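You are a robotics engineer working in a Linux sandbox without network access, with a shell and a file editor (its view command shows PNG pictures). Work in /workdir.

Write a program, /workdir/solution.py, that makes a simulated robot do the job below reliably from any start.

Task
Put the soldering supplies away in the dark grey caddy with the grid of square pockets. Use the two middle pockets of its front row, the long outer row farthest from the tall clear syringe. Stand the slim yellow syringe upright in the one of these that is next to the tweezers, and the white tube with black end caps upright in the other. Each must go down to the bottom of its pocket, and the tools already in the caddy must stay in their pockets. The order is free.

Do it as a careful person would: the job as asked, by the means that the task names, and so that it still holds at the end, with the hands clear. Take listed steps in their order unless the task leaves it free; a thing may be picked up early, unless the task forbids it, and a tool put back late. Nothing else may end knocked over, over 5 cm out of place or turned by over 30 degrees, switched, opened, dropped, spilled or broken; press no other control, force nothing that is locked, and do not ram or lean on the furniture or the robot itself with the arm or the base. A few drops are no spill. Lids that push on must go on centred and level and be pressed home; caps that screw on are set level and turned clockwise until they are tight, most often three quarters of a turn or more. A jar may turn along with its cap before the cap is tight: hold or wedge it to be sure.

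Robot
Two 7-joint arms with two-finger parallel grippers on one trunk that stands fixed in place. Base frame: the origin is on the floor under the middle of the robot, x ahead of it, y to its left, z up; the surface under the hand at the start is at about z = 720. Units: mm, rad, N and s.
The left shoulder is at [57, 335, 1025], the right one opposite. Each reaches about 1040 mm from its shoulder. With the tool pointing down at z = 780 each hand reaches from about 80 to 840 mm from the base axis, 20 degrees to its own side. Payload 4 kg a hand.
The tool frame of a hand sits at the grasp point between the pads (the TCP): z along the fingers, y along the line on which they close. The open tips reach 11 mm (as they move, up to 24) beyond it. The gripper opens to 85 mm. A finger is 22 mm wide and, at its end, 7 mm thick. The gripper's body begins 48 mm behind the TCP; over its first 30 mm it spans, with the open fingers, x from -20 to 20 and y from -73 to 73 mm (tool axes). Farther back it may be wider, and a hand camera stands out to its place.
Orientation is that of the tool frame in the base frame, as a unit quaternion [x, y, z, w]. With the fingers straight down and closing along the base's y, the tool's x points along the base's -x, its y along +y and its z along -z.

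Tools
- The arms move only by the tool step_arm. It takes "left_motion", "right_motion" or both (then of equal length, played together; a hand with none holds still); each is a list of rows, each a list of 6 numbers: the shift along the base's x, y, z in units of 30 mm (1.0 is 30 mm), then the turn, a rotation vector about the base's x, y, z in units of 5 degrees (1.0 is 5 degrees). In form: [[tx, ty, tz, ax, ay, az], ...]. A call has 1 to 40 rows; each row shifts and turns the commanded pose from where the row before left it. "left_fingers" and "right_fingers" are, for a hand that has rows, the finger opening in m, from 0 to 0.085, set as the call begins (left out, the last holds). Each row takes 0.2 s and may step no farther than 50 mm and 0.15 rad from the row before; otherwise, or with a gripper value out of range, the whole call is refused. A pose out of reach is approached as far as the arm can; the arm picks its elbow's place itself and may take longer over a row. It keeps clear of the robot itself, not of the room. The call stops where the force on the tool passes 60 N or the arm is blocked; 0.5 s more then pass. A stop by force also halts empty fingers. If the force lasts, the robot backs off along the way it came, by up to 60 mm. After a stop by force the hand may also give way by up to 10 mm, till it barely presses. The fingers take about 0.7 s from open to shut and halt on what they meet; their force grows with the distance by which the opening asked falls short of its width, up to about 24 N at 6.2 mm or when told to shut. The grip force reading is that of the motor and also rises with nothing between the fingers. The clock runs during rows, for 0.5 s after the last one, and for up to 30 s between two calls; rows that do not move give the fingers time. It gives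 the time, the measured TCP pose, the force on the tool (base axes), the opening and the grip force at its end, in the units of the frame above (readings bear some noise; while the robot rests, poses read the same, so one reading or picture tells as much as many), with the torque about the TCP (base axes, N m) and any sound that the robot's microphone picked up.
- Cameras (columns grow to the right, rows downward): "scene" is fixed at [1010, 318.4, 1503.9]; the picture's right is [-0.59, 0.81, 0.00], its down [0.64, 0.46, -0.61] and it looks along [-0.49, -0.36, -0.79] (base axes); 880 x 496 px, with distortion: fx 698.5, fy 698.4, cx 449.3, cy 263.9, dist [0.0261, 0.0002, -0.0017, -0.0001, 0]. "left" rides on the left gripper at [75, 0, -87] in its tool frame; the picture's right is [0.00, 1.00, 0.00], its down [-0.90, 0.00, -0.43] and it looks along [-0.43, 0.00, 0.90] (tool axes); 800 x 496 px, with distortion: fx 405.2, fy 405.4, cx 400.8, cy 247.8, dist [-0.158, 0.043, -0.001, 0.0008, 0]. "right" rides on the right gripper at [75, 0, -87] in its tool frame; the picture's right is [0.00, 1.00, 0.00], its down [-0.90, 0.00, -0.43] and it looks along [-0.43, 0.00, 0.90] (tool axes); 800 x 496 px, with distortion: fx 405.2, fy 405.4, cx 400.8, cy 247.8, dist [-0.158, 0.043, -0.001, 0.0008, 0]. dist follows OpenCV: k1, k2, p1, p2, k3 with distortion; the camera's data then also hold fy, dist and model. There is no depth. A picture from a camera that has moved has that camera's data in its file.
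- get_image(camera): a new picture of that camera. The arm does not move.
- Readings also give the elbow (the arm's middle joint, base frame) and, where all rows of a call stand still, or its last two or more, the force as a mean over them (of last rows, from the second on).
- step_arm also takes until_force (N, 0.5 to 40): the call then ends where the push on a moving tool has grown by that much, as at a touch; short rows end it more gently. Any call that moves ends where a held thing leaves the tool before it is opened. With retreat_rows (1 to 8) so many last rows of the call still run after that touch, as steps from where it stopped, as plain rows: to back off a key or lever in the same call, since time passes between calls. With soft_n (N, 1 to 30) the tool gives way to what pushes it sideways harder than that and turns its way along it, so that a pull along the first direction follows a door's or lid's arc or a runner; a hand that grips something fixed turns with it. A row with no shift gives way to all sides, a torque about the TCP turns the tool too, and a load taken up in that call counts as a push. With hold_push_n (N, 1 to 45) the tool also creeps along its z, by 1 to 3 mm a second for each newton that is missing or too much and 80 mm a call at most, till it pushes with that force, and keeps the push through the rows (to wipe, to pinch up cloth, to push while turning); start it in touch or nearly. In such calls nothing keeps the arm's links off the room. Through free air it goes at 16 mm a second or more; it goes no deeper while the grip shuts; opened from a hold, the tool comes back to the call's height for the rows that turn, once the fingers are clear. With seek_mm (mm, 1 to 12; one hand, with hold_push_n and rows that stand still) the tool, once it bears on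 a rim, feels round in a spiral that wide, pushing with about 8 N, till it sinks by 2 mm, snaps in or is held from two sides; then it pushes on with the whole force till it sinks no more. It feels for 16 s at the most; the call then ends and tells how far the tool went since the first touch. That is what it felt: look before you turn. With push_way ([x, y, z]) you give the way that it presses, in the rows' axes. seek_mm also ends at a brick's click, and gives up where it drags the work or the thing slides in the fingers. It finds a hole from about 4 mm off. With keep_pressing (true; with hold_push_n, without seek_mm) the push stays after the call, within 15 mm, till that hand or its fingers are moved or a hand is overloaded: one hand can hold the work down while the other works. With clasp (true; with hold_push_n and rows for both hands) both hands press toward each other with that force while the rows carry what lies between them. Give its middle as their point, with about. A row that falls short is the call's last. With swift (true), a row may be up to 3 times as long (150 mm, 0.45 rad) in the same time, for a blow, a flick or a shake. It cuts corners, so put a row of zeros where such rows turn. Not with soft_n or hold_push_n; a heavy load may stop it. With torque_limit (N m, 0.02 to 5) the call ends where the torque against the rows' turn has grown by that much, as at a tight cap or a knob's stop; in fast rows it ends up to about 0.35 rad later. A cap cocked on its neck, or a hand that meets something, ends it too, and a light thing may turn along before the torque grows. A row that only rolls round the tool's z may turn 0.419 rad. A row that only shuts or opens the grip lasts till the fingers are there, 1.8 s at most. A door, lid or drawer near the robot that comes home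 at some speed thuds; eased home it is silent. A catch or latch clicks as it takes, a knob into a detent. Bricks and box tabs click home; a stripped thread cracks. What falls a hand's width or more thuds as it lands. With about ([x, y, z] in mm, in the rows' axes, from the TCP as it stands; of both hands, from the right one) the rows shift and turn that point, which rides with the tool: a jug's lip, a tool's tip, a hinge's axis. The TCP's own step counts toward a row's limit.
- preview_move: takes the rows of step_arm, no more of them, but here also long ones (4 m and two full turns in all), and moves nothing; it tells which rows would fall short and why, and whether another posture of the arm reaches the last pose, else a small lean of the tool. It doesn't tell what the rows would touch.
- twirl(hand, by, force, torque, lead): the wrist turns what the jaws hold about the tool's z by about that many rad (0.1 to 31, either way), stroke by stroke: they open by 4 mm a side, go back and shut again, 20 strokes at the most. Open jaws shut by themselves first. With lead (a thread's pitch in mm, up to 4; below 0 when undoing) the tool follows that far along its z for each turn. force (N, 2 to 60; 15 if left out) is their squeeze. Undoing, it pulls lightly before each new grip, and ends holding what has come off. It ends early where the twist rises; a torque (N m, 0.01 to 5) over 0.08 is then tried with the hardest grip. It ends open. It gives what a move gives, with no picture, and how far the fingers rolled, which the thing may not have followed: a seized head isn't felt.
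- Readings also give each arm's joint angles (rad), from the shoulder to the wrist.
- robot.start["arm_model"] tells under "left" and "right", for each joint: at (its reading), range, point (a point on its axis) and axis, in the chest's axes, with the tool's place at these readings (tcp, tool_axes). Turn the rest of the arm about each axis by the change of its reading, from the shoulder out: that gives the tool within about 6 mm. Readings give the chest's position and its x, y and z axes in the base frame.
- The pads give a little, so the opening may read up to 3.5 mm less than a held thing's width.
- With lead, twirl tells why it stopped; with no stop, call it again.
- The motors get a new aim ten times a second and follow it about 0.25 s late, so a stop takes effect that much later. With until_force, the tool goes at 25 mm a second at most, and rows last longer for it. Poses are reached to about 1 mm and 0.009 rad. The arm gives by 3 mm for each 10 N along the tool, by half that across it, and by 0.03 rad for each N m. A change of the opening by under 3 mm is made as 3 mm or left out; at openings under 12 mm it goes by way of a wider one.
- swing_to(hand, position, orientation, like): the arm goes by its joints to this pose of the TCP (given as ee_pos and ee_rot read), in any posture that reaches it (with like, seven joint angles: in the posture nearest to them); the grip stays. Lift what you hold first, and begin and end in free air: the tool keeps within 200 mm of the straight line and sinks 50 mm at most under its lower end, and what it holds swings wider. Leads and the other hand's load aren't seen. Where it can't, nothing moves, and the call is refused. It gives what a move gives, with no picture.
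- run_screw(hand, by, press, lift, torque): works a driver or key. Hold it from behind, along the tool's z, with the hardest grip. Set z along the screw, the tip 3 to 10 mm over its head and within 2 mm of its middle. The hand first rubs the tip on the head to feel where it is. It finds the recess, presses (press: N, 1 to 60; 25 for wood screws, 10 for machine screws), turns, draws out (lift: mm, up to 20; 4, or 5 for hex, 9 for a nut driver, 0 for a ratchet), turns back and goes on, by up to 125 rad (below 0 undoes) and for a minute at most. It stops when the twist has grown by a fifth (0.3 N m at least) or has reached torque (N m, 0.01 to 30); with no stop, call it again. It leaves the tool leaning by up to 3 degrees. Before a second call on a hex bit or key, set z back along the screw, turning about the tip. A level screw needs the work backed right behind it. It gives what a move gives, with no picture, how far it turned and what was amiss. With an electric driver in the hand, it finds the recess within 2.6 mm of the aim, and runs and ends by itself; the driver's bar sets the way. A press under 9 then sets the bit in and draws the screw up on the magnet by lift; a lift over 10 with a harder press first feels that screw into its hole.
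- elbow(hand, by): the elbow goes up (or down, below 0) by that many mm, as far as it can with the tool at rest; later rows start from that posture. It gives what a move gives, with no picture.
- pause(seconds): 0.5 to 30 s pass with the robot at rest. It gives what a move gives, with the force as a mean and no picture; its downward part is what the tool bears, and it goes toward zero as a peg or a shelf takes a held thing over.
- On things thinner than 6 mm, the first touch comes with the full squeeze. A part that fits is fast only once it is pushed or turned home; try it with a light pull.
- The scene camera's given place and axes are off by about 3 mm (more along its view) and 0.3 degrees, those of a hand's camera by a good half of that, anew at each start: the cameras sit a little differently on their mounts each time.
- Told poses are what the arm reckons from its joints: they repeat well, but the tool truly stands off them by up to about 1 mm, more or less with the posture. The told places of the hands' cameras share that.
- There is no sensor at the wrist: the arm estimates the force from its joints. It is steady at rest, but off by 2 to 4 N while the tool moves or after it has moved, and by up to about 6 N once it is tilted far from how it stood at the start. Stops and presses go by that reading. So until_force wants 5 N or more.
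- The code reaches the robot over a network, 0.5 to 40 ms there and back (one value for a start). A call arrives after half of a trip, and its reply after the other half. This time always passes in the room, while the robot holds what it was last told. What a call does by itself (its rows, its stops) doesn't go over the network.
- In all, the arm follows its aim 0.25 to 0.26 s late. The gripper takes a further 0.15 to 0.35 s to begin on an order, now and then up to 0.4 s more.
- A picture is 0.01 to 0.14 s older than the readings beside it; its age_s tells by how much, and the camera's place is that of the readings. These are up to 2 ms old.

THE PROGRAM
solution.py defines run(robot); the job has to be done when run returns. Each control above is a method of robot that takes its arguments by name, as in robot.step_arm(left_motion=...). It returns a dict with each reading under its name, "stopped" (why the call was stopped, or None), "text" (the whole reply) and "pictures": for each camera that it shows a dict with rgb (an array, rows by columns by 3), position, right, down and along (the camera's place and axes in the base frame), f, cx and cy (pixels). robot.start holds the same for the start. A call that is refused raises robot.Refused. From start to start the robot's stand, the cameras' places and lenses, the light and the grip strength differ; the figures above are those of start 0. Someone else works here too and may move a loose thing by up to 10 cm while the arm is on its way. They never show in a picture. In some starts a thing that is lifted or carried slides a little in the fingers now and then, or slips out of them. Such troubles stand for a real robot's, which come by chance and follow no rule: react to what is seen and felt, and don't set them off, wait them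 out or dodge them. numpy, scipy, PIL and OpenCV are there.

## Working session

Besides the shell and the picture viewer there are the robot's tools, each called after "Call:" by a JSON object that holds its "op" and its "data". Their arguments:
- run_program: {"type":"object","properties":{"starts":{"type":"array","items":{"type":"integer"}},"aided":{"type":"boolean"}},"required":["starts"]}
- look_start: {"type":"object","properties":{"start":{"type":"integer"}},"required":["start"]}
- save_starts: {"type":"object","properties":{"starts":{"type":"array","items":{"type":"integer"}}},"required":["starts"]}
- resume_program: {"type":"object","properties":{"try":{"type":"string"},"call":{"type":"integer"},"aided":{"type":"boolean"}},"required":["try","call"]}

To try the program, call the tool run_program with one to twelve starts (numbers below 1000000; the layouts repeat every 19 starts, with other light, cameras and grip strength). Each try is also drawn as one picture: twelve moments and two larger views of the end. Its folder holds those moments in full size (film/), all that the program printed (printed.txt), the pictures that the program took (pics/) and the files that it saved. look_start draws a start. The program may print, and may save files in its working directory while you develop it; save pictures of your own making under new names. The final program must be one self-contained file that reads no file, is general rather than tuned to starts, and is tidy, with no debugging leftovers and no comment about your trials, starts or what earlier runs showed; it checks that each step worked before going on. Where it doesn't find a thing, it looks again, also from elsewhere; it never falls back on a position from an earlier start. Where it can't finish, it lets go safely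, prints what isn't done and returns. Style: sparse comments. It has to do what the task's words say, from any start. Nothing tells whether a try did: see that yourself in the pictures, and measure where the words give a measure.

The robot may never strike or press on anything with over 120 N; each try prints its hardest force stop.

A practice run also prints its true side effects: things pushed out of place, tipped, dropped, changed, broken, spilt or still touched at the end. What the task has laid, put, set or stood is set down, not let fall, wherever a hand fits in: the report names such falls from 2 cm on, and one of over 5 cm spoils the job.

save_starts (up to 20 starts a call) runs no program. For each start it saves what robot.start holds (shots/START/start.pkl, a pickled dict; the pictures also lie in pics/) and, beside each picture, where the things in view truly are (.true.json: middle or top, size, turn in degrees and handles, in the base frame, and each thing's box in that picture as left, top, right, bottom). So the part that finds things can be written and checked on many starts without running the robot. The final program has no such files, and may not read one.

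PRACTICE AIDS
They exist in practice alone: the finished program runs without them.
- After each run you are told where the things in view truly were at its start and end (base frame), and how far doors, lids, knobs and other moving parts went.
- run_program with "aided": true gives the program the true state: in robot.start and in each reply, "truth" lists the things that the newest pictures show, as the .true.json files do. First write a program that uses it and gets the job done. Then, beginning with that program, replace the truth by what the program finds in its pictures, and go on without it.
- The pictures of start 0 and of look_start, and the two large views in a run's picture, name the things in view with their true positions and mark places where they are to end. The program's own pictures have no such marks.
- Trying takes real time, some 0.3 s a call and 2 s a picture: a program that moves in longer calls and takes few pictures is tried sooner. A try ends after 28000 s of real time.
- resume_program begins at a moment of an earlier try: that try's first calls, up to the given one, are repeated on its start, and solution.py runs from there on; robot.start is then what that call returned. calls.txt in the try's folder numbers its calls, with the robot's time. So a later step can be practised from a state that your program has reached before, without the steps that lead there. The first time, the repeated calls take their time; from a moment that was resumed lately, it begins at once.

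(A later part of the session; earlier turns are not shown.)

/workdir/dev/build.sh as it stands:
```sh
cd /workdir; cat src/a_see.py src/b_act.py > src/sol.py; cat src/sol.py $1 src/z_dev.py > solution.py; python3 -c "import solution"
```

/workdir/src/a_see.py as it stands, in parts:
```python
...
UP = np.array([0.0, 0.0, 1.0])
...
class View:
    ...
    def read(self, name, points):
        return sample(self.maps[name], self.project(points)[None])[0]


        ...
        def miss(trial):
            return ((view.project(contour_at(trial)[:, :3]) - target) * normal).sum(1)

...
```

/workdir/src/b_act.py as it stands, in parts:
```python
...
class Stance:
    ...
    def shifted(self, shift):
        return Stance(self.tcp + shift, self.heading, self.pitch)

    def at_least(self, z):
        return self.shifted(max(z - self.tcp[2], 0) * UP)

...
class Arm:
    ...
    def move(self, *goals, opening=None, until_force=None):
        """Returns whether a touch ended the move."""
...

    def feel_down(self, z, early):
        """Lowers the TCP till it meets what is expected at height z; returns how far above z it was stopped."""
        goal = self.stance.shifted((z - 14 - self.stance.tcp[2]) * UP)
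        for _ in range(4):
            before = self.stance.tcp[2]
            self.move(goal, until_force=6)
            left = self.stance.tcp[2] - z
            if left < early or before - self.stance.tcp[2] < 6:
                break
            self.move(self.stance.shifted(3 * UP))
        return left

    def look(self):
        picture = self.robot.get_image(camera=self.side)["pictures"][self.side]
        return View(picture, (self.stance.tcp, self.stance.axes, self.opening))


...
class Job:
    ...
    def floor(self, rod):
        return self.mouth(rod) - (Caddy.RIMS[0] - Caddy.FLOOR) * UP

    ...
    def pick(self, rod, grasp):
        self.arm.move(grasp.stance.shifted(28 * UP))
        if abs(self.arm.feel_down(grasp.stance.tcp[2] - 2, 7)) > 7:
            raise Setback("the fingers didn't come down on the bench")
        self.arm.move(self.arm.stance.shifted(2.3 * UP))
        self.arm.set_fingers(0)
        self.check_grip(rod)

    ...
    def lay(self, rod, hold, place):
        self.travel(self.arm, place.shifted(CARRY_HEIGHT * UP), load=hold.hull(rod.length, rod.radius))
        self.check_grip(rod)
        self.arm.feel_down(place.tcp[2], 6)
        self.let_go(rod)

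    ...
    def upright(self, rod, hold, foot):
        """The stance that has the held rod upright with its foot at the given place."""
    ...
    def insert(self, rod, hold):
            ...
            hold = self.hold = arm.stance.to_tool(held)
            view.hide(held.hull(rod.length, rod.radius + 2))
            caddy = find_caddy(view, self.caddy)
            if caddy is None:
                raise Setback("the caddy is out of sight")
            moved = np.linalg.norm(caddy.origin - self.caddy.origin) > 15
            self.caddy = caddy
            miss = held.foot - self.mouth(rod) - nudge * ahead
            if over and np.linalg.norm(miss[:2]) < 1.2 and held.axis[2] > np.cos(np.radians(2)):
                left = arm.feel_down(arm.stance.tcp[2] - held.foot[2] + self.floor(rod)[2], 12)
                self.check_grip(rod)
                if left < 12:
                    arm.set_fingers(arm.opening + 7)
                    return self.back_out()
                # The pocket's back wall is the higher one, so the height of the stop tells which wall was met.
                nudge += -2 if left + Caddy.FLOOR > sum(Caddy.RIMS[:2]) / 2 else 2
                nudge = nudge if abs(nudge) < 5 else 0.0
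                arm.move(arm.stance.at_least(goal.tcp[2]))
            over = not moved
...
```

```bash
cd /workdir && python3 - <<'E'
s=open('src/b_act.py').read()
a=s.index("    def feel_down("); b=s.index("    def look(self):")
s=s[:a]+'''    def feel_down(self, target, early):
        """Comes down on the stance where a touch is expected; returns how far above it the hand was stopped."""
        for _ in range(4):
            before = self.stance.tcp[2]
            self.move(target.at_least(before - 2), target.shifted(-14 * UP), until_force=6)
            short = self.stance.tcp[2] - target.tcp[2]
            if short < early or before - self.stance.tcp[2] < 8:
                break
            self.move(self.stance.shifted(4 * UP))
        return short

'''+s[b:]
s=s.replace('''        self.arm.move(grasp.stance.shifted(28 * UP))
        if abs(self.arm.feel_down(grasp.stance.tcp[2] - 2, 7)) > 7:''','''        if abs(self.arm.feel_down(grasp.stance.shifted(-2 * UP), 7)) > 7:''')
s=s.replace("self.arm.feel_down(place.tcp[2], 6)","self.arm.feel_down(place, 6)")
s=s.replace('''            if over and np.linalg.norm(miss[:2]) < 1.2 and held.axis[2] > np.cos(np.radians(2)):
                left = arm.feel_down(arm.stance.tcp[2] - held.foot[2] + self.floor(rod)[2], 12)
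''','''            if over and np.linalg.norm(miss[:2]) < 4 and held.axis[2] > np.cos(np.radians(3)):
                left = arm.feel_down(self.upright(rod, hold, self.floor(rod) + nudge * ahead), 12)
''')
open('src/b_act.py','w').write(s)
E
sh dev/build.sh
cat > dev/summ.py <<'E'
import sys,glob,re
for d in sorted(glob.glob('/workdir/runs/%s_start*'%sys.argv[1]),key=lambda d:int(d.split('start')[1])):
    L=open(d+'/trace.txt').read().splitlines()
    last={}
    for l in L:
        for n,v in re.findall(r' ([STCG])(\[[^\]]*\])',l): last[n]=eval(v)
    held=[re.findall(r'\(([01]\.\d+)\)',l) for l in L if 'find_held' in l]
    o=''
    if 'C' in last: o=' '.join('%s(%d,%d,%d t%d)'%(n,last[n][0]-last['C'][0]+46,last[n][1]-last['C'][1],last[n][2],last[n][4]) for n in 'ST')
    print(d.split('start')[1],o,'pics',sum('pic ' in l for l in L),'held',' '.join(a[1:] if a==b else a[1:]+'>'+b[1:] for a,b in held),[l[:70] for l in L if l[:1].isalpha() and l!="done: ['yellow syringe', 'white tube']"])
E
```

```text
(no output)
```

Call:
{"op": "run_program", "data": {"starts": [13,14,15,16,17,18,19,20,21,22,23,24], "aided": true}}

```text
start 13: the program ran to its end; ended at 89 s after 55 calls; force stops 0; side effects: none; picture: runs/012_start13/film.png
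truly, at the start (base frame, mm): flux syringe middle [610.0, 124.0, 727.0], turned 0.0 degrees; tweezer caddy first pocket top [724.0, 65.0, 724.0], turned -90.0 degrees; solder wire tube middle [721.0, -198.0, 733.0], turned 52.0 degrees; tweezer caddy second pocket top [724.0, 34.0, 724.0], turned -90.0 degrees; ceramic tweezers middle [731.0, 105.0, 790.0], turned -135.0 degrees; straight tweezers middle [729.0, 134.0, 782.0], turned -135.0 degrees; straight tweezers middle [761.0, 136.0, 795.0], turned -136.0 degrees; steel pick middle [758.0, 101.0, 782.0], turned -135.0 degrees; coated tweezers middle [790.0, 134.0, 798.0], turned -136.0 degrees; straight tweezers middle [761.0, 74.0, 795.0], turned -136.0 degrees; lint-free wipe middle [806.0, 301.0, 791.0], its own corners [[750.0, 366.0, 791.0], [754.0, 231.0, 791.0], [862.0, 235.0, 791.0], [858.0, 370.0, 791.0]], 100% lying open; straight tweezers middle [789.0, 102.0, 794.0], turned -136.0 degrees; sealed wipe pack middle [804.0, 303.0, 774.0], turned -90.0 degrees; coated tweezers middle [823.0, 133.0, 806.0], turned -135.0 degrees; solder wire middle [700.0, -387.0, 725.0]; glass dispenser dish middle [835.0, -335.0, 841.0], slid to -0.0 (shut 0.0, open 6.0)
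truly, at the end (base frame, mm): flux syringe middle [724.0, 69.0, 800.0], turned 92.0 degrees; tweezer caddy first pocket top [724.0, 65.0, 724.0], turned -90.0 degrees; solder wire tube middle [723.0, 34.0, 786.0], turned 75.0 degrees; tweezer caddy second pocket top [724.0, 34.0, 724.0], turned -90.0 degrees; ceramic tweezers middle [731.0, 105.0, 790.0], turned -136.0 degrees; straight tweezers middle [761.0, 74.0, 795.0], turned -136.0 degrees; straight tweezers middle [729.0, 134.0, 782.0], turned -135.0 degrees; steel pick middle [758.0, 101.0, 782.0], turned -135.0 degrees; straight tweezers middle [761.0, 136.0, 795.0], turned -136.0 degrees; solder wire middle [738.0, -57.0, 778.0]; straight tweezers middle [789.0, 102.0, 794.0], turned -136.0 degrees; steel probe middle [790.0, 71.0, 789.0], turned -135.0 degrees; coated tweezers middle [790.0, 134.0, 798.0], turned -136.0 degrees; large syringe middle [826.0, 75.0, 837.0], turned -136.0 degrees; tweezer caddy middle [770.0, 50.0, 770.0], turned -90.0 degrees; coated tweezers middle [823.0, 133.0, 806.0], turned -135.0 degrees
truly, parts that move: glass dispenser dish slides from 0 (shut) to 6 (open) mm: -0 at the start, -0 to -0 on the way, -0 at the end; elbow lock knob turns from 0 (shut) to 180 (open) degrees: 0 at the start, 0 to 0 on the way, 0 at the end; microscope elbow turns from -40 (shut) to 6 (open) degrees: 0 at the start, 0 to 0 on the way, 0 at the end; microscope boom turns from -4 (shut) to 18 (open) degrees: 0 at the start, 0 to 0 on the way, 0 at the end
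done: ['yellow syringe', 'white tube']

start 14: the program ran to its end; ended at 88 s after 55 calls; force stops 0; side effects: none; picture: runs/012_start14/film.png
truly, at the start (base frame, mm): flux syringe middle [660.0, 124.0, 727.0], turned 0.0 degrees; tweezer caddy first pocket top [774.0, 65.0, 724.0], turned -90.0 degrees; solder wire tube middle [771.0, -198.0, 733.0], turned 52.0 degrees; tweezer caddy second pocket top [774.0, 34.0, 724.0], turned -90.0 degrees; ceramic tweezers middle [781.0, 105.0, 790.0], turned -135.0 degrees; straight tweezers middle [779.0, 134.0, 782.0], turned -135.0 degrees; straight tweezers middle [811.0, 136.0, 795.0], turned -136.0 degrees; straight tweezers middle [811.0, 74.0, 795.0], turned -136.0 degrees; steel pick middle [808.0, 101.0, 782.0], turned -135.0 degrees; coated tweezers middle [840.0, 134.0, 798.0], turned -136.0 degrees; straight tweezers middle [839.0, 102.0, 794.0], turned -136.0 degrees; steel probe middle [840.0, 71.0, 789.0], turned -135.0 degrees; coated tweezers middle [873.0, 133.0, 806.0], turned -135.0 degrees; large syringe middle [876.0, 75.0, 837.0], turned -136.0 degrees; lint-free wipe middle [856.0, 301.0, 791.0], its own corners [[800.0, 366.0, 791.0], [804.0, 231.0, 791.0], [912.0, 235.0, 791.0], [908.0, 370.0, 791.0]], 100% lying open; tweezer caddy middle [820.0, 50.0, 770.0], turned -90.0 degrees
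truly, at the end (base frame, mm): flux syringe middle [773.0, 68.0, 800.0], turned 89.0 degrees; tweezer caddy first pocket top [774.0, 65.0, 724.0], turned -90.0 degrees; solder wire tube middle [773.0, 35.0, 786.0], turned 76.0 degrees; tweezer caddy second pocket top [774.0, 34.0, 724.0], turned -90.0 degrees; ceramic tweezers middle [781.0, 105.0, 790.0], turned -136.0 degrees; straight tweezers middle [811.0, 74.0, 795.0], turned -136.0 degrees; straight tweezers middle [779.0, 134.0, 782.0], turned -135.0 degrees; steel pick middle [808.0, 101.0, 782.0], turned -135.0 degrees; straight tweezers middle [811.0, 136.0, 795.0], turned -136.0 degrees; solder wire middle [791.0, -56.0, 779.0]; straight tweezers middle [839.0, 102.0, 794.0], turned -136.0 degrees; steel probe middle [840.0, 71.0, 789.0], turned -135.0 degrees; coated tweezers middle [840.0, 134.0, 798.0], turned -136.0 degrees; large syringe middle [876.0, 75.0, 837.0], turned -136.0 degrees; tweezer caddy middle [820.0, 50.0, 770.0], turned -90.0 degrees; coated tweezers middle [873.0, 133.0, 806.0], turned -135.0 degrees
truly, parts that move: glass dispenser dish slides from 0 (shut) to 6 (open) mm: -0 at the start, -0 to -0 on the way, -0 at the end; elbow lock knob turns from 0 (shut) to 180 (open) degrees: 0 at the start, 0 to 0 on the way, 0 at the end; microscope elbow turns from -40 (shut) to 6 (open) degrees: 0 at the start, 0 to 0 on the way, 0 at the end
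done: ['yellow syringe', 'white tube']

start 15: the program ran to its end; ended at 104 s after 62 calls; force stops 0; side effects: none; picture: runs/012_start15/film.png
truly, at the start (base frame, mm): flux syringe middle [610.0, 124.0, 727.0], turned 0.0 degrees; tweezer caddy first pocket top [724.0, 65.0, 724.0], turned -90.0 degrees; solder wire tube middle [721.0, -198.0, 733.0], turned 52.0 degrees; ceramic tweezers middle [731.0, 105.0, 790.0], turned -135.0 degrees; straight tweezers middle [729.0, 134.0, 782.0], turned -135.0 degrees; straight tweezers middle [761.0, 136.0, 795.0], turned -136.0 degrees; solder wire middle [700.0, -387.0, 725.0]; glass dispenser dish middle [835.0, -335.0, 841.0], slid to -0.0 (shut 0.0, open 6.0); lint-free wipe middle [806.0, 301.0, 791.0], its own corners [[750.0, 367.0, 791.0], [754.0, 232.0, 791.0], [862.0, 235.0, 791.0], [858.0, 370.0, 791.0]], 100% lying open; steel pick middle [758.0, 101.0, 782.0], turned -135.0 degrees; coated tweezers middle [790.0, 134.0, 798.0], turned -136.0 degrees; straight tweezers middle [761.0, 74.0, 795.0], turned -136.0 degrees; glass dispenser pump cap middle [835.0, -335.0, 817.0], turned -110.0 degrees; sealed wipe pack middle [804.0, 303.0, 774.0], turned -90.0 degrees; straight tweezers middle [789.0, 102.0, 794.0], turned -136.0 degrees; coated tweezers middle [823.0, 134.0, 806.0], turned -135.0 degrees
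truly, at the end (base frame, mm): flux syringe middle [723.0, 68.0, 800.0], turned -173.0 degrees; tweezer caddy first pocket top [724.0, 66.0, 724.0], turned -90.0 degrees; solder wire tube middle [724.0, 35.0, 786.0], turned 74.0 degrees; tweezer caddy second pocket top [724.0, 35.0, 724.0], turned -90.0 degrees; ceramic tweezers middle [731.0, 105.0, 790.0], turned -136.0 degrees; straight tweezers middle [761.0, 74.0, 795.0], turned -136.0 degrees; straight tweezers middle [729.0, 134.0, 782.0], turned -135.0 degrees; steel pick middle [758.0, 101.0, 782.0], turned -135.0 degrees; straight tweezers middle [761.0, 136.0, 795.0], turned -136.0 degrees; solder wire middle [743.0, -56.0, 779.0]; straight tweezers middle [789.0, 102.0, 794.0], turned -136.0 degrees; steel probe middle [790.0, 71.0, 789.0], turned -135.0 degrees; coated tweezers middle [790.0, 134.0, 798.0], turned -136.0 degrees; large syringe middle [826.0, 75.0, 837.0], turned -136.0 degrees; tweezer caddy middle [770.0, 50.0, 770.0], turned -90.0 degrees; coated tweezers middle [822.0, 134.0, 806.0], turned -135.0 degrees
truly, parts that move: glass dispenser dish slides from 0 (shut) to 6 (open) mm: -0 at the start, -0 to -0 on the way, -0 at the end; elbow lock knob turns from 0 (shut) to 180 (open) degrees: 0 at the start, 0 to 0 on the way, 0 at the end; microscope elbow turns from -40 (shut) to 6 (open) degrees: 0 at the start, 0 to 0 on the way, 0 at the end; microscope boom turns from -4 (shut) to 18 (open) degrees: 0 at the start, 0 to 0 on the way, 0 at the end
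done: ['yellow syringe', 'white tube']

start 16: the program ran to its end; ended at 91 s after 55 calls; force stops 0; side effects: none; picture: runs/012_start16/film.png
truly, at the start (base frame, mm): flux syringe middle [660.0, 124.0, 727.0], turned 0.0 degrees; tweezer caddy first pocket top [774.0, 65.0, 724.0], turned -90.0 degrees; solder wire tube middle [771.0, -198.0, 733.0], turned 52.0 degrees; tweezer caddy second pocket top [774.0, 34.0, 724.0], turned -90.0 degrees; ceramic tweezers middle [781.0, 105.0, 790.0], turned -135.0 degrees; solder wire middle [750.0, -387.0, 725.0]; straight tweezers middle [779.0, 134.0, 782.0], turned -135.0 degrees; glass dispenser dish middle [885.0, -335.0, 841.0], slid to -0.0 (shut 0.0, open 6.0); straight tweezers middle [811.0, 136.0, 795.0], turned -136.0 degrees; glass dispenser pump cap middle [885.0, -335.0, 817.0], turned -110.0 degrees; steel pick middle [808.0, 101.0, 782.0], turned -135.0 degrees; straight tweezers middle [811.0, 74.0, 795.0], turned -136.0 degrees; coated tweezers middle [840.0, 134.0, 798.0], turned -136.0 degrees; glass alcohol dispenser middle [885.0, -335.0, 771.0], turned -110.0 degrees; straight tweezers middle [839.0, 102.0, 794.0], turned -136.0 degrees; tweezer caddy middle [820.0, 50.0, 770.0], turned -90.0 degrees
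truly, at the end (base frame, mm): flux syringe middle [772.0, 67.0, 800.0], turned 90.0 degrees; tweezer caddy first pocket top [774.0, 65.0, 724.0], turned -90.0 degrees; solder wire tube middle [774.0, 34.0, 786.0], turned 74.0 degrees; tweezer caddy second pocket top [774.0, 34.0, 724.0], turned -90.0 degrees; ceramic tweezers middle [781.0, 105.0, 790.0], turned -136.0 degrees; straight tweezers middle [811.0, 74.0, 795.0], turned -136.0 degrees; straight tweezers middle [779.0, 134.0, 782.0], turned -135.0 degrees; steel pick middle [808.0, 101.0, 782.0], turned -135.0 degrees; straight tweezers middle [811.0, 136.0, 795.0], turned -136.0 degrees; solder wire middle [791.0, -56.0, 779.0]; straight tweezers middle [839.0, 102.0, 794.0], turned -136.0 degrees; steel probe middle [840.0, 71.0, 789.0], turned -135.0 degrees; coated tweezers middle [840.0, 134.0, 798.0], turned -136.0 degrees; large syringe middle [876.0, 75.0, 837.0], turned -136.0 degrees; tweezer caddy middle [820.0, 50.0, 770.0], turned -90.0 degrees; coated tweezers middle [873.0, 133.0, 806.0], turned -135.0 degrees
truly, parts that move: glass dispenser dish slides from 0 (shut) to 6 (open) mm: -0 at the start, -0 to -0 on the way, -0 at the end; elbow lock knob turns from 0 (shut) to 180 (open) degrees: 0 at the start, 0 to 0 on the way, 0 at the end; microscope elbow turns from -40 (shut) to 6 (open) degrees: 0 at the start, 0 to 0 on the way, 0 at the end
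done: ['yellow syringe', 'white tube']

start 17: the program ran to its end; ended at 90 s after 55 calls; force stops 0; side effects: none; picture: runs/012_start17/film.png
truly, at the start (base frame, mm): flux syringe middle [660.0, 124.0, 727.0], turned 0.0 degrees; solder wire tube middle [771.0, -198.0, 733.0], turned 52.0 degrees; ceramic tweezers middle [781.0, 105.0, 790.0], turned -135.0 degrees; straight tweezers middle [779.0, 134.0, 782.0], turned -135.0 degrees; solder wire middle [750.0, -387.0, 725.0]; straight tweezers middle [811.0, 136.0, 795.0], turned -136.0 degrees; steel pick middle [808.0, 101.0, 782.0], turned -135.0 degrees; glass dispenser dish middle [885.0, -335.0, 841.0], slid to -0.0 (shut 0.0, open 6.0); straight tweezers middle [811.0, 74.0, 795.0], turned -136.0 degrees; coated tweezers middle [840.0, 134.0, 798.0], turned -136.0 degrees; lint-free wipe middle [856.0, 301.0, 791.0], its own corners [[800.0, 367.0, 791.0], [804.0, 232.0, 791.0], [912.0, 235.0, 791.0], [908.0, 370.0, 791.0]], 100% lying open; glass dispenser pump cap middle [885.0, -335.0, 817.0], turned -110.0 degrees
truly, at the end (base frame, mm): flux syringe middle [775.0, 68.0, 800.0], turned 89.0 degrees; tweezer caddy first pocket top [774.0, 66.0, 724.0], turned -90.0 degrees; solder wire tube middle [774.0, 35.0, 786.0], turned 75.0 degrees; tweezer caddy second pocket top [774.0, 35.0, 724.0], turned -90.0 degrees; ceramic tweezers middle [781.0, 105.0, 790.0], turned -136.0 degrees; straight tweezers middle [811.0, 74.0, 795.0], turned -136.0 degrees; straight tweezers middle [779.0, 134.0, 782.0], turned -135.0 degrees; steel pick middle [808.0, 101.0, 782.0], turned -135.0 degrees; straight tweezers middle [811.0, 136.0, 795.0], turned -136.0 degrees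; solder wire middle [785.0, -57.0, 778.0]; straight tweezers middle [839.0, 102.0, 794.0], turned -136.0 degrees; steel probe middle [840.0, 71.0, 789.0], turned -135.0 degrees; coated tweezers middle [840.0, 134.0, 798.0], turned -136.0 degrees; large syringe middle [876.0, 75.0, 837.0], turned -136.0 degrees; tweezer caddy middle [820.0, 50.0, 770.0], turned -90.0 degrees; coated tweezers middle [872.0, 134.0, 806.0], turned -135.0 degrees
truly, parts that move: glass dispenser dish slides from 0 (shut) to 6 (open) mm: -0 at the start, -0 to -0 on the way, -0 at the end; elbow lock knob turns from 0 (shut) to 180 (open) degrees: 0 at the start, 0 to 0 on the way, 0 at the end; microscope boom turns from -4 (shut) to 18 (open) degrees: 0 at the start, 0 to 0 on the way, 0 at the end
done: ['yellow syringe', 'white tube']

start 18: the program ran to its end; ended at 92 s after 55 calls; force stops 0; side effects: none; picture: runs/012_start18/film.png
truly, at the start (base frame, mm): flux syringe middle [660.0, 124.0, 727.0], turned 0.0 degrees; tweezer caddy first pocket top [774.0, 65.0, 724.0], turned -90.0 degrees; solder wire tube middle [771.0, -198.0, 733.0], turned 52.0 degrees; tweezer caddy second pocket top [774.0, 34.0, 724.0], turned -90.0 degrees; ceramic tweezers middle [781.0, 105.0, 790.0], turned -135.0 degrees; solder wire middle [750.0, -387.0, 725.0]; straight tweezers middle [779.0, 134.0, 782.0], turned -135.0 degrees; glass dispenser dish middle [885.0, -335.0, 841.0], slid to -0.0 (shut 0.0, open 6.0); glass dispenser pump cap middle [885.0, -335.0, 817.0], turned -110.0 degrees; straight tweezers middle [811.0, 136.0, 795.0], turned -136.0 degrees; steel pick middle [808.0, 101.0, 782.0], turned -135.0 degrees; glass alcohol dispenser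 middle [885.0, -335.0, 771.0], turned -110.0 degrees; straight tweezers middle [811.0, 74.0, 795.0], turned -136.0 degrees; coated tweezers middle [840.0, 134.0, 798.0], turned -136.0 degrees; lint-free wipe middle [856.0, 301.0, 791.0], its own corners [[800.0, 367.0, 791.0], [804.0, 232.0, 791.0], [912.0, 235.0, 791.0], [908.0, 370.0, 791.0]], 100% lying open; straight tweezers middle [839.0, 102.0, 794.0], turned -136.0 degrees
truly, at the end (base frame, mm): flux syringe middle [773.0, 68.0, 800.0], turned 89.0 degrees; tweezer caddy first pocket top [774.0, 66.0, 724.0], turned -90.0 degrees; solder wire tube middle [775.0, 35.0, 786.0], turned 75.0 degrees; tweezer caddy second pocket top [774.0, 35.0, 724.0], turned -90.0 degrees; ceramic tweezers middle [781.0, 105.0, 790.0], turned -136.0 degrees; straight tweezers middle [811.0, 74.0, 795.0], turned -136.0 degrees; straight tweezers middle [779.0, 134.0, 782.0], turned -135.0 degrees; steel pick middle [808.0, 101.0, 782.0], turned -135.0 degrees; straight tweezers middle [811.0, 136.0, 795.0], turned -136.0 degrees; solder wire middle [790.0, -58.0, 779.0]; straight tweezers middle [839.0, 102.0, 794.0], turned -136.0 degrees; steel probe middle [840.0, 71.0, 789.0], turned -135.0 degrees; coated tweezers middle [840.0, 134.0, 798.0], turned -136.0 degrees; large syringe middle [876.0, 75.0, 837.0], turned -136.0 degrees; tweezer caddy middle [820.0, 50.0, 770.0], turned -90.0 degrees; coated tweezers middle [872.0, 134.0, 806.0], turned -135.0 degrees
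truly, parts that move: glass dispenser dish slides from 0 (shut) to 6 (open) mm: -0 at the start, -0 to -0 on the way, -0 at the end; video microscope slides from -20 (shut) to 20 (open) mm: -0 at the start, -0 to -0 on the way, -0 at the end; elbow lock knob turns from 0 (shut) to 180 (open) degrees: 0 at the start, 0 to 0 on the way, 0 at the end; microscope elbow turns from -40 (shut) to 6 (open) degrees: 0 at the start, 0 to 0 on the way, 0 at the end
done: ['yellow syringe', 'white tube']

start 19: the program ran to its end; ended at 90 s after 55 calls; force stops 0; side effects: none; picture: runs/012_start19/film.png
truly, at the start (base frame, mm): flux syringe middle [660.0, 174.0, 727.0], turned 0.0 degrees; tweezer caddy first pocket top [774.0, 115.0, 724.0], turned -90.0 degrees; solder wire tube middle [771.0, -148.0, 733.0], turned 52.0 degrees; tweezer caddy second pocket top [774.0, 84.0, 724.0], turned -90.0 degrees; ceramic tweezers middle [781.0, 155.0, 790.0], turned -135.0 degrees; straight tweezers middle [779.0, 184.0, 782.0], turned -135.0 degrees; straight tweezers middle [811.0, 186.0, 795.0], turned -136.0 degrees; solder wire middle [750.0, -337.0, 725.0]; steel pick middle [808.0, 151.0, 782.0], turned -135.0 degrees; straight tweezers middle [811.0, 124.0, 795.0], turned -136.0 degrees; video microscope middle [621.0, -634.0, 1011.0], slid to -0.0 (shut -20.0, open 20.0); coated tweezers middle [840.0, 184.0, 798.0], turned -136.0 degrees; glass dispenser dish middle [885.0, -285.0, 841.0], slid to -0.0 (shut 0.0, open 6.0); straight tweezers middle [839.0, 152.0, 794.0], turned -136.0 degrees; ring light lead middle [690.0, -594.0, 902.0]
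truly, at the end (base frame, mm): flux syringe middle [774.0, 118.0, 800.0], turned 97.0 degrees; tweezer caddy first pocket top [774.0, 115.0, 724.0], turned -90.0 degrees; solder wire tube middle [774.0, 85.0, 786.0], turned 75.0 degrees; tweezer caddy second pocket top [774.0, 84.0, 724.0], turned -90.0 degrees; ceramic tweezers middle [781.0, 155.0, 790.0], turned -136.0 degrees; straight tweezers middle [811.0, 124.0, 795.0], turned -136.0 degrees; straight tweezers middle [779.0, 184.0, 782.0], turned -135.0 degrees; steel pick middle [808.0, 151.0, 782.0], turned -135.0 degrees; solder wire middle [760.0, -21.0, 771.0]; straight tweezers middle [811.0, 186.0, 795.0], turned -136.0 degrees; straight tweezers middle [839.0, 152.0, 794.0], turned -136.0 degrees; steel probe middle [840.0, 121.0, 789.0], turned -135.0 degrees; coated tweezers middle [840.0, 184.0, 798.0], turned -136.0 degrees; large syringe middle [876.0, 125.0, 837.0], turned -136.0 degrees; tweezer caddy middle [820.0, 100.0, 770.0], turned -90.0 degrees; coated tweezers middle [873.0, 183.0, 806.0], turned -135.0 degrees
truly, parts that move: video microscope slides from -20 (shut) to 20 (open) mm: -0 at the start, -0 to -0 on the way, -0 at the end; glass dispenser dish slides from 0 (shut) to 6 (open) mm: -0 at the start, -0 to -0 on the way, -0 at the end; elbow lock knob turns from 0 (shut) to 180 (open) degrees: 0 at the start, 0 to 0 on the way, 0 at the end; microscope elbow turns from -40 (shut) to 6 (open) degrees: 0 at the start, 0 to 0 on the way, 0 at the end
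done: ['yellow syringe', 'white tube']

start 20: the program ran to its end; ended at 165 s after 96 calls; force stops 0; side effects: none; picture: runs/012_start20/film.png
truly, at the start (base frame, mm): flux syringe middle [610.0, 124.0, 727.0], turned 0.0 degrees; tweezer caddy first pocket top [724.0, 65.0, 724.0], turned -90.0 degrees; solder wire tube middle [721.0, -198.0, 733.0], turned 52.0 degrees; tweezer caddy second pocket top [724.0, 34.0, 724.0], turned -90.0 degrees; ceramic tweezers middle [731.0, 105.0, 790.0], turned -135.0 degrees; glass dispenser dish middle [835.0, -335.0, 841.0], slid to -0.0 (shut 0.0, open 6.0); solder wire middle [700.0, -387.0, 725.0]; glass dispenser pump cap middle [835.0, -335.0, 817.0], turned -110.0 degrees; glass alcohol dispenser middle [835.0, -335.0, 771.0], turned -110.0 degrees; straight tweezers middle [729.0, 134.0, 782.0], turned -135.0 degrees; straight tweezers middle [761.0, 136.0, 795.0], turned -136.0 degrees; straight tweezers middle [761.0, 74.0, 795.0], turned -136.0 degrees; steel pick middle [758.0, 101.0, 782.0], turned -135.0 degrees; coated tweezers middle [790.0, 134.0, 798.0], turned -136.0 degrees; tweezer caddy middle [770.0, 50.0, 770.0], turned -90.0 degrees; steel probe middle [790.0, 71.0, 789.0], turned -135.0 degrees
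truly, at the end (base frame, mm): flux syringe middle [681.0, 187.0, 727.0], turned 10.0 degrees; tweezer caddy first pocket top [724.0, 65.0, 724.0], turned -90.0 degrees; solder wire tube middle [721.0, -198.0, 733.0], turned 52.0 degrees; tweezer caddy second pocket top [724.0, 34.0, 724.0], turned -90.0 degrees; ceramic tweezers middle [731.0, 105.0, 790.0], turned -136.0 degrees; straight tweezers middle [761.0, 74.0, 795.0], turned -136.0 degrees; straight tweezers middle [729.0, 134.0, 782.0], turned -135.0 degrees; steel pick middle [758.0, 101.0, 782.0], turned -135.0 degrees; straight tweezers middle [761.0, 136.0, 795.0], turned -136.0 degrees; straight tweezers middle [789.0, 102.0, 794.0], turned -136.0 degrees; steel probe middle [790.0, 71.0, 789.0], turned -135.0 degrees; coated tweezers middle [790.0, 134.0, 798.0], turned -136.0 degrees; large syringe middle [826.0, 75.0, 837.0], turned -136.0 degrees; tweezer caddy middle [770.0, 50.0, 770.0], turned -90.0 degrees; coated tweezers middle [823.0, 133.0, 806.0], turned -135.0 degrees; lint-free wipe middle [806.0, 301.0, 791.0], its own corners [[750.0, 366.0, 791.0], [754.0, 231.0, 791.0], [862.0, 235.0, 791.0], [858.0, 370.0, 791.0]], 100% lying open
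truly, parts that move: glass dispenser dish slides from 0 (shut) to 6 (open) mm: -0 at the start, -0 to -0 on the way, -0 at the end; microscope boom turns from -4 (shut) to 18 (open) degrees: 0 at the start, 0 to 0 on the way, 0 at the end; elbow lock knob turns from 0 (shut) to 180 (open) degrees: 0 at the start, 0 to 0 on the way, 0 at the end; video microscope slides from -20 (shut) to 20 (open) mm: -0 at the start, -0 to -0 on the way, -0 at the end; microscope head arm turns from -35 (shut) to 35 (open) degrees: -0 at the start, -0 to -0 on the way, -0 at the end; microscope boom link turns from -18 (shut) to 4 (open) degrees: -0 at the start, -0 to -0 on the way, -0 at the end
yellow syringe: the left hand fell short
yellow syringe: the left hand fell short
yellow syringe: the left hand fell short
yellow syringe: the left hand fell short
yellow syringe: the left hand fell short
yellow syringe: the left hand fell short
yellow syringe: the left hand fell short
yellow syringe: the left hand fell short
done: []

start 21: the program ran to its end; ended at 94 s after 57 calls; force stops 0; side effects: none; picture: runs/012_start21/film.png
truly, at the start (base frame, mm): flux syringe middle [660.0, 124.0, 727.0], turned 0.0 degrees; tweezer caddy first pocket top [774.0, 65.0, 724.0], turned -90.0 degrees; solder wire tube middle [771.0, -198.0, 733.0], turned 52.0 degrees; tweezer caddy second pocket top [774.0, 34.0, 724.0], turned -90.0 degrees; ceramic tweezers middle [781.0, 105.0, 790.0], turned -135.0 degrees; straight tweezers middle [779.0, 134.0, 782.0], turned -135.0 degrees; straight tweezers middle [811.0, 136.0, 795.0], turned -136.0 degrees; lint-free wipe middle [856.0, 301.0, 791.0], its own corners [[800.0, 367.0, 791.0], [804.0, 232.0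, 791.0], [912.0, 235.0, 791.0], [908.0, 370.0, 791.0]], 100% lying open; sealed wipe pack middle [854.0, 303.0, 774.0], turned -90.0 degrees; coated tweezers middle [840.0, 134.0, 798.0], turned -136.0 degrees; steel pick middle [808.0, 101.0, 782.0], turned -135.0 degrees; straight tweezers middle [811.0, 74.0, 795.0], turned -136.0 degrees; sealed wipe pack middle [854.0, 304.0, 741.0], turned -90.0 degrees; straight tweezers middle [839.0, 102.0, 794.0], turned -136.0 degrees; wipe tray middle [854.0, 304.0, 741.0], turned -90.0 degrees; coated tweezers middle [873.0, 134.0, 806.0], turned -135.0 degrees
truly, at the end (base frame, mm): flux syringe middle [774.0, 68.0, 800.0], turned 86.0 degrees; tweezer caddy first pocket top [774.0, 66.0, 724.0], turned -90.0 degrees; solder wire tube middle [773.0, 34.0, 786.0], turned 75.0 degrees; tweezer caddy second pocket top [774.0, 35.0, 724.0], turned -90.0 degrees; ceramic tweezers middle [781.0, 105.0, 790.0], turned -136.0 degrees; straight tweezers middle [811.0, 74.0, 795.0], turned -136.0 degrees; straight tweezers middle [779.0, 134.0, 782.0], turned -135.0 degrees; steel pick middle [808.0, 101.0, 782.0], turned -135.0 degrees; straight tweezers middle [811.0, 136.0, 795.0], turned -136.0 degrees; solder wire middle [761.0, -74.0, 771.0]; straight tweezers middle [839.0, 102.0, 794.0], turned -136.0 degrees; steel probe middle [840.0, 71.0, 789.0], turned -135.0 degrees; coated tweezers middle [840.0, 134.0, 798.0], turned -136.0 degrees; large syringe middle [876.0, 75.0, 837.0], turned -136.0 degrees; tweezer caddy middle [820.0, 50.0, 770.0], turned -90.0 degrees; coated tweezers middle [872.0, 134.0, 806.0], turned -135.0 degrees
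truly, parts that move: glass dispenser dish slides from 0 (shut) to 6 (open) mm: -0 at the start, -0 to -0 on the way, -0 at the end; elbow lock knob turns from 0 (shut) to 180 (open) degrees: 0 at the start, 0 to 0 on the way, 0 at the end; microscope elbow turns from -40 (shut) to 6 (open) degrees: 0 at the start, 0 to 0 on the way, 0 at the end
done: ['yellow syringe', 'white tube']

start 22: the program ran to its end; ended at 93 s after 58 calls; force stops 0; side effects: none; picture: runs/012_start22/film.png
truly, at the start (base frame, mm): flux syringe middle [660.0, 174.0, 727.0], turned 0.0 degrees; solder wire tube middle [771.0, -148.0, 733.0], turned 52.0 degrees; tweezer caddy second pocket top [774.0, 84.0, 724.0], turned -90.0 degrees; ceramic tweezers middle [781.0, 155.0, 790.0], turned -135.0 degrees; straight tweezers middle [779.0, 184.0, 782.0], turned -135.0 degrees; straight tweezers middle [811.0, 186.0, 795.0], turned -136.0 degrees; steel pick middle [808.0, 151.0, 782.0], turned -135.0 degrees; straight tweezers middle [811.0, 124.0, 795.0], turned -136.0 degrees; coated tweezers middle [840.0, 184.0, 798.0], turned -136.0 degrees; straight tweezers middle [839.0, 152.0, 794.0], turned -136.0 degrees; lint-free wipe middle [856.0, 351.0, 791.0], its own corners [[800.0, 416.0, 791.0], [804.0, 281.0, 791.0], [912.0, 285.0, 791.0], [908.0, 420.0, 791.0]], 100% lying open; sealed wipe pack middle [854.0, 353.0, 774.0], turned -90.0 degrees; coated tweezers middle [873.0, 183.0, 806.0], turned -135.0 degrees; steel probe middle [840.0, 121.0, 789.0], turned -135.0 degrees; large syringe middle [876.0, 125.0, 837.0], turned -136.0 degrees; solder wire middle [750.0, -337.0, 725.0]
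truly, at the end (base frame, mm): flux syringe middle [772.0, 118.0, 800.0], turned 89.0 degrees; tweezer caddy first pocket top [774.0, 115.0, 724.0], turned -90.0 degrees; solder wire tube middle [773.0, 84.0, 786.0], turned 119.0 degrees; tweezer caddy second pocket top [774.0, 84.0, 724.0], turned -90.0 degrees; ceramic tweezers middle [781.0, 155.0, 790.0], turned -136.0 degrees; straight tweezers middle [811.0, 124.0, 795.0], turned -136.0 degrees; straight tweezers middle [779.0, 184.0, 782.0], turned -135.0 degrees; steel pick middle [808.0, 151.0, 782.0], turned -135.0 degrees; solder wire middle [780.0, -10.0, 778.0]; straight tweezers middle [811.0, 186.0, 795.0], turned -136.0 degrees; straight tweezers middle [839.0, 152.0, 794.0], turned -136.0 degrees; steel probe middle [840.0, 121.0, 789.0], turned -135.0 degrees; coated tweezers middle [840.0, 184.0, 798.0], turned -136.0 degrees; large syringe middle [876.0, 125.0, 837.0], turned -136.0 degrees; tweezer caddy middle [820.0, 100.0, 770.0], turned -90.0 degrees; coated tweezers middle [873.0, 183.0, 806.0], turned -135.0 degrees
truly, parts that move: glass dispenser dish slides from 0 (shut) to 6 (open) mm: -0 at the start, -0 to -0 on the way, -0 at the end; elbow lock knob turns from 0 (shut) to 180 (open) degrees: 0 at the start, 0 to 0 on the way, 0 at the end; microscope elbow turns from -40 (shut) to 6 (open) degrees: 0 at the start, 0 to 0 on the way, 0 at the end
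done: ['yellow syringe', 'white tube']

start 23: the program ran to its end; ended at 89 s after 55 calls; force stops 0; side effects: none; picture: runs/012_start23/film.png
truly, at the start (base frame, mm): flux syringe middle [610.0, 124.0, 727.0], turned 0.0 degrees; tweezer caddy first pocket top [724.0, 65.0, 724.0], turned -90.0 degrees; solder wire tube middle [721.0, -198.0, 733.0], turned 52.0 degrees; tweezer caddy second pocket top [724.0, 34.0, 724.0], turned -90.0 degrees; ceramic tweezers middle [731.0, 105.0, 790.0], turned -135.0 degrees; straight tweezers middle [729.0, 134.0, 782.0], turned -135.0 degrees; straight tweezers middle [761.0, 136.0, 795.0], turned -136.0 degrees; lint-free wipe middle [806.0, 301.0, 791.0], its own corners [[750.0, 366.0, 791.0], [754.0, 231.0, 791.0], [862.0, 235.0, 791.0], [858.0, 370.0, 791.0]], 100% lying open; sealed wipe pack middle [804.0, 303.0, 774.0], turned -90.0 degrees; coated tweezers middle [790.0, 134.0, 798.0], turned -136.0 degrees; steel pick middle [758.0, 101.0, 782.0], turned -135.0 degrees; straight tweezers middle [761.0, 74.0, 795.0], turned -136.0 degrees; sealed wipe pack middle [804.0, 304.0, 741.0], turned -90.0 degrees; straight tweezers middle [789.0, 102.0, 794.0], turned -136.0 degrees; coated tweezers middle [823.0, 133.0, 806.0], turned -135.0 degrees; wipe tray middle [804.0, 304.0, 741.0], turned -90.0 degrees
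truly, at the end (base frame, mm): flux syringe middle [723.0, 68.0, 800.0], turned 85.0 degrees; tweezer caddy first pocket top [724.0, 65.0, 724.0], turned -90.0 degrees; solder wire tube middle [724.0, 35.0, 786.0], turned 73.0 degrees; tweezer caddy second pocket top [724.0, 34.0, 724.0], turned -90.0 degrees; ceramic tweezers middle [731.0, 105.0, 790.0], turned -136.0 degrees; straight tweezers middle [761.0, 74.0, 795.0], turned -136.0 degrees; straight tweezers middle [729.0, 134.0, 782.0], turned -135.0 degrees; steel pick middle [758.0, 101.0, 782.0], turned -135.0 degrees; straight tweezers middle [761.0, 136.0, 795.0], turned -136.0 degrees; solder wire middle [742.0, -56.0, 779.0]; straight tweezers middle [789.0, 102.0, 794.0], turned -136.0 degrees; steel probe middle [790.0, 71.0, 789.0], turned -135.0 degrees; coated tweezers middle [790.0, 134.0, 798.0], turned -136.0 degrees; large syringe middle [826.0, 75.0, 837.0], turned -136.0 degrees; tweezer caddy middle [770.0, 50.0, 770.0], turned -90.0 degrees; coated tweezers middle [823.0, 133.0, 806.0], turned -135.0 degrees
truly, parts that move: glass dispenser dish slides from 0 (shut) to 6 (open) mm: -0 at the start, -0 to -0 on the way, -0 at the end; elbow lock knob turns from 0 (shut) to 180 (open) degrees: 0 at the start, 0 to 0 on the way, 0 at the end; microscope elbow turns from -40 (shut) to 6 (open) degrees: 0 at the start, 0 to 0 on the way, 0 at the end; microscope boom turns from -4 (shut) to 18 (open) degrees: 0 at the start, 0 to 0 on the way, 0 at the end
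done: ['yellow syringe', 'white tube']

start 24: the program ran to its end; ended at 90 s after 55 calls; force stops 0; side effects: none; picture: runs/012_start24/film.png
truly, at the start (base frame, mm): flux syringe middle [660.0, 124.0, 727.0], turned 0.0 degrees; solder wire tube middle [771.0, -198.0, 733.0], turned 52.0 degrees; ceramic tweezers middle [781.0, 105.0, 790.0], turned -135.0 degrees; straight tweezers middle [779.0, 134.0, 782.0], turned -135.0 degrees; solder wire middle [750.0, -387.0, 725.0]; straight tweezers middle [811.0, 136.0, 795.0], turned -136.0 degrees; straight tweezers middle [811.0, 74.0, 795.0], turned -136.0 degrees; glass dispenser dish middle [885.0, -335.0, 841.0], slid to -0.0 (shut 0.0, open 6.0); steel pick middle [808.0, 101.0, 782.0], turned -135.0 degrees; lint-free wipe middle [856.0, 301.0, 791.0], its own corners [[800.0, 366.0, 791.0], [804.0, 231.0, 791.0], [912.0, 235.0, 791.0], [908.0, 370.0, 791.0]], 100% lying open; glass dispenser pump cap middle [885.0, -335.0, 817.0], turned -110.0 degrees; coated tweezers middle [840.0, 134.0, 798.0], turned -136.0 degrees; sealed wipe pack middle [854.0, 303.0, 774.0], turned -90.0 degrees; steel probe middle [840.0, 71.0, 789.0], turned -135.0 degrees; straight tweezers middle [839.0, 102.0, 794.0], turned -136.0 degrees; tweezer caddy middle [820.0, 50.0, 770.0], turned -90.0 degrees
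truly, at the end (base frame, mm): flux syringe middle [773.0, 68.0, 800.0], turned 91.0 degrees; tweezer caddy first pocket top [774.0, 65.0, 724.0], turned -90.0 degrees; solder wire tube middle [774.0, 34.0, 786.0], turned 74.0 degrees; tweezer caddy second pocket top [774.0, 34.0, 724.0], turned -90.0 degrees; ceramic tweezers middle [781.0, 105.0, 790.0], turned -136.0 degrees; straight tweezers middle [811.0, 74.0, 795.0], turned -136.0 degrees; straight tweezers middle [779.0, 134.0, 782.0], turned -135.0 degrees; steel pick middle [808.0, 101.0, 782.0], turned -135.0 degrees; straight tweezers middle [811.0, 136.0, 795.0], turned -136.0 degrees; solder wire middle [794.0, -57.0, 778.0]; straight tweezers middle [839.0, 102.0, 794.0], turned -136.0 degrees; steel probe middle [840.0, 71.0, 789.0], turned -135.0 degrees; coated tweezers middle [840.0, 134.0, 798.0], turned -136.0 degrees; large syringe middle [876.0, 75.0, 837.0], turned -136.0 degrees; tweezer caddy middle [820.0, 50.0, 770.0], turned -90.0 degrees; coated tweezers middle [873.0, 133.0, 806.0], turned -135.0 degrees
truly, parts that move: glass dispenser dish slides from 0 (shut) to 6 (open) mm: -0 at the start, -0 to -0 on the way, -0 at the end; elbow lock knob turns from 0 (shut) to 180 (open) degrees: 0 at the start, 0 to 0 on the way, 0 at the end; microscope elbow turns from -40 (shut) to 6 (open) degrees: 0 at the start, 0 to 0 on the way, 0 at the end; microscope boom turns from -4 (shut) to 18 (open) degrees: 0 at the start, 0 to 0 on the way, 0 at the end
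done: ['yellow syringe', 'white tube']
```

```bash
cd /workdir && python3 dev/summ.py 012
```

```text
13 S(0,19,800 t0) T(-1,-16,786 t180) pics 17 held .96 .0 .0 .98 .97 .96 []
14  pics 17 held .98 .98 .98 .98 .96 .96 []
15 S(-1,18,800 t0) T(0,-15,786 t180) pics 20 held .0 .94 .9 .98 .93 .92 []
16  pics 17 held .96 .95 .99 .98 .92 .93 []
17 S(1,18,800 t0) T(0,-15,786 t180) pics 17 held .99 .99 .97 .98 .98 .95 []
18 S(-1,18,800 t0) T(1,-15,786 t180) pics 17 held .95 .97 .98 .97 .91 .93 []
19 S(0,18,800 t0) T(0,-15,786 t180) pics 17 held .97 .98 .95 .99 .0 .68>.97 []
20  pics 27 held  ['yellow syringe: the left hand fell short', 'yellow syringe: the left hand fell short', 'yellow syringe: the left hand fell short', 'yellow syringe: the left hand fell short', 'yellow syringe: the left hand fell short', 'yellow syringe: the left hand fell short', 'yellow syringe: the left hand fell short', 'yellow syringe: the left hand fell short', 'done: []']
21 S(0,18,800 t0) T(-1,-16,786 t180) pics 17 held .95 .0 .92 .0 .72>.96 .94 []
22 S(-2,18,800 t0) T(-1,-16,786 t180) pics 18 held .96 .99 .99 .97 .96 .95 []
23 S(-1,18,800 t0) T(0,-15,786 t180) pics 17 held .99 .95 .95 .94 .95 .93 []
24  pics 17 held .98 .99 .93 .93 .95 .92 []
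```

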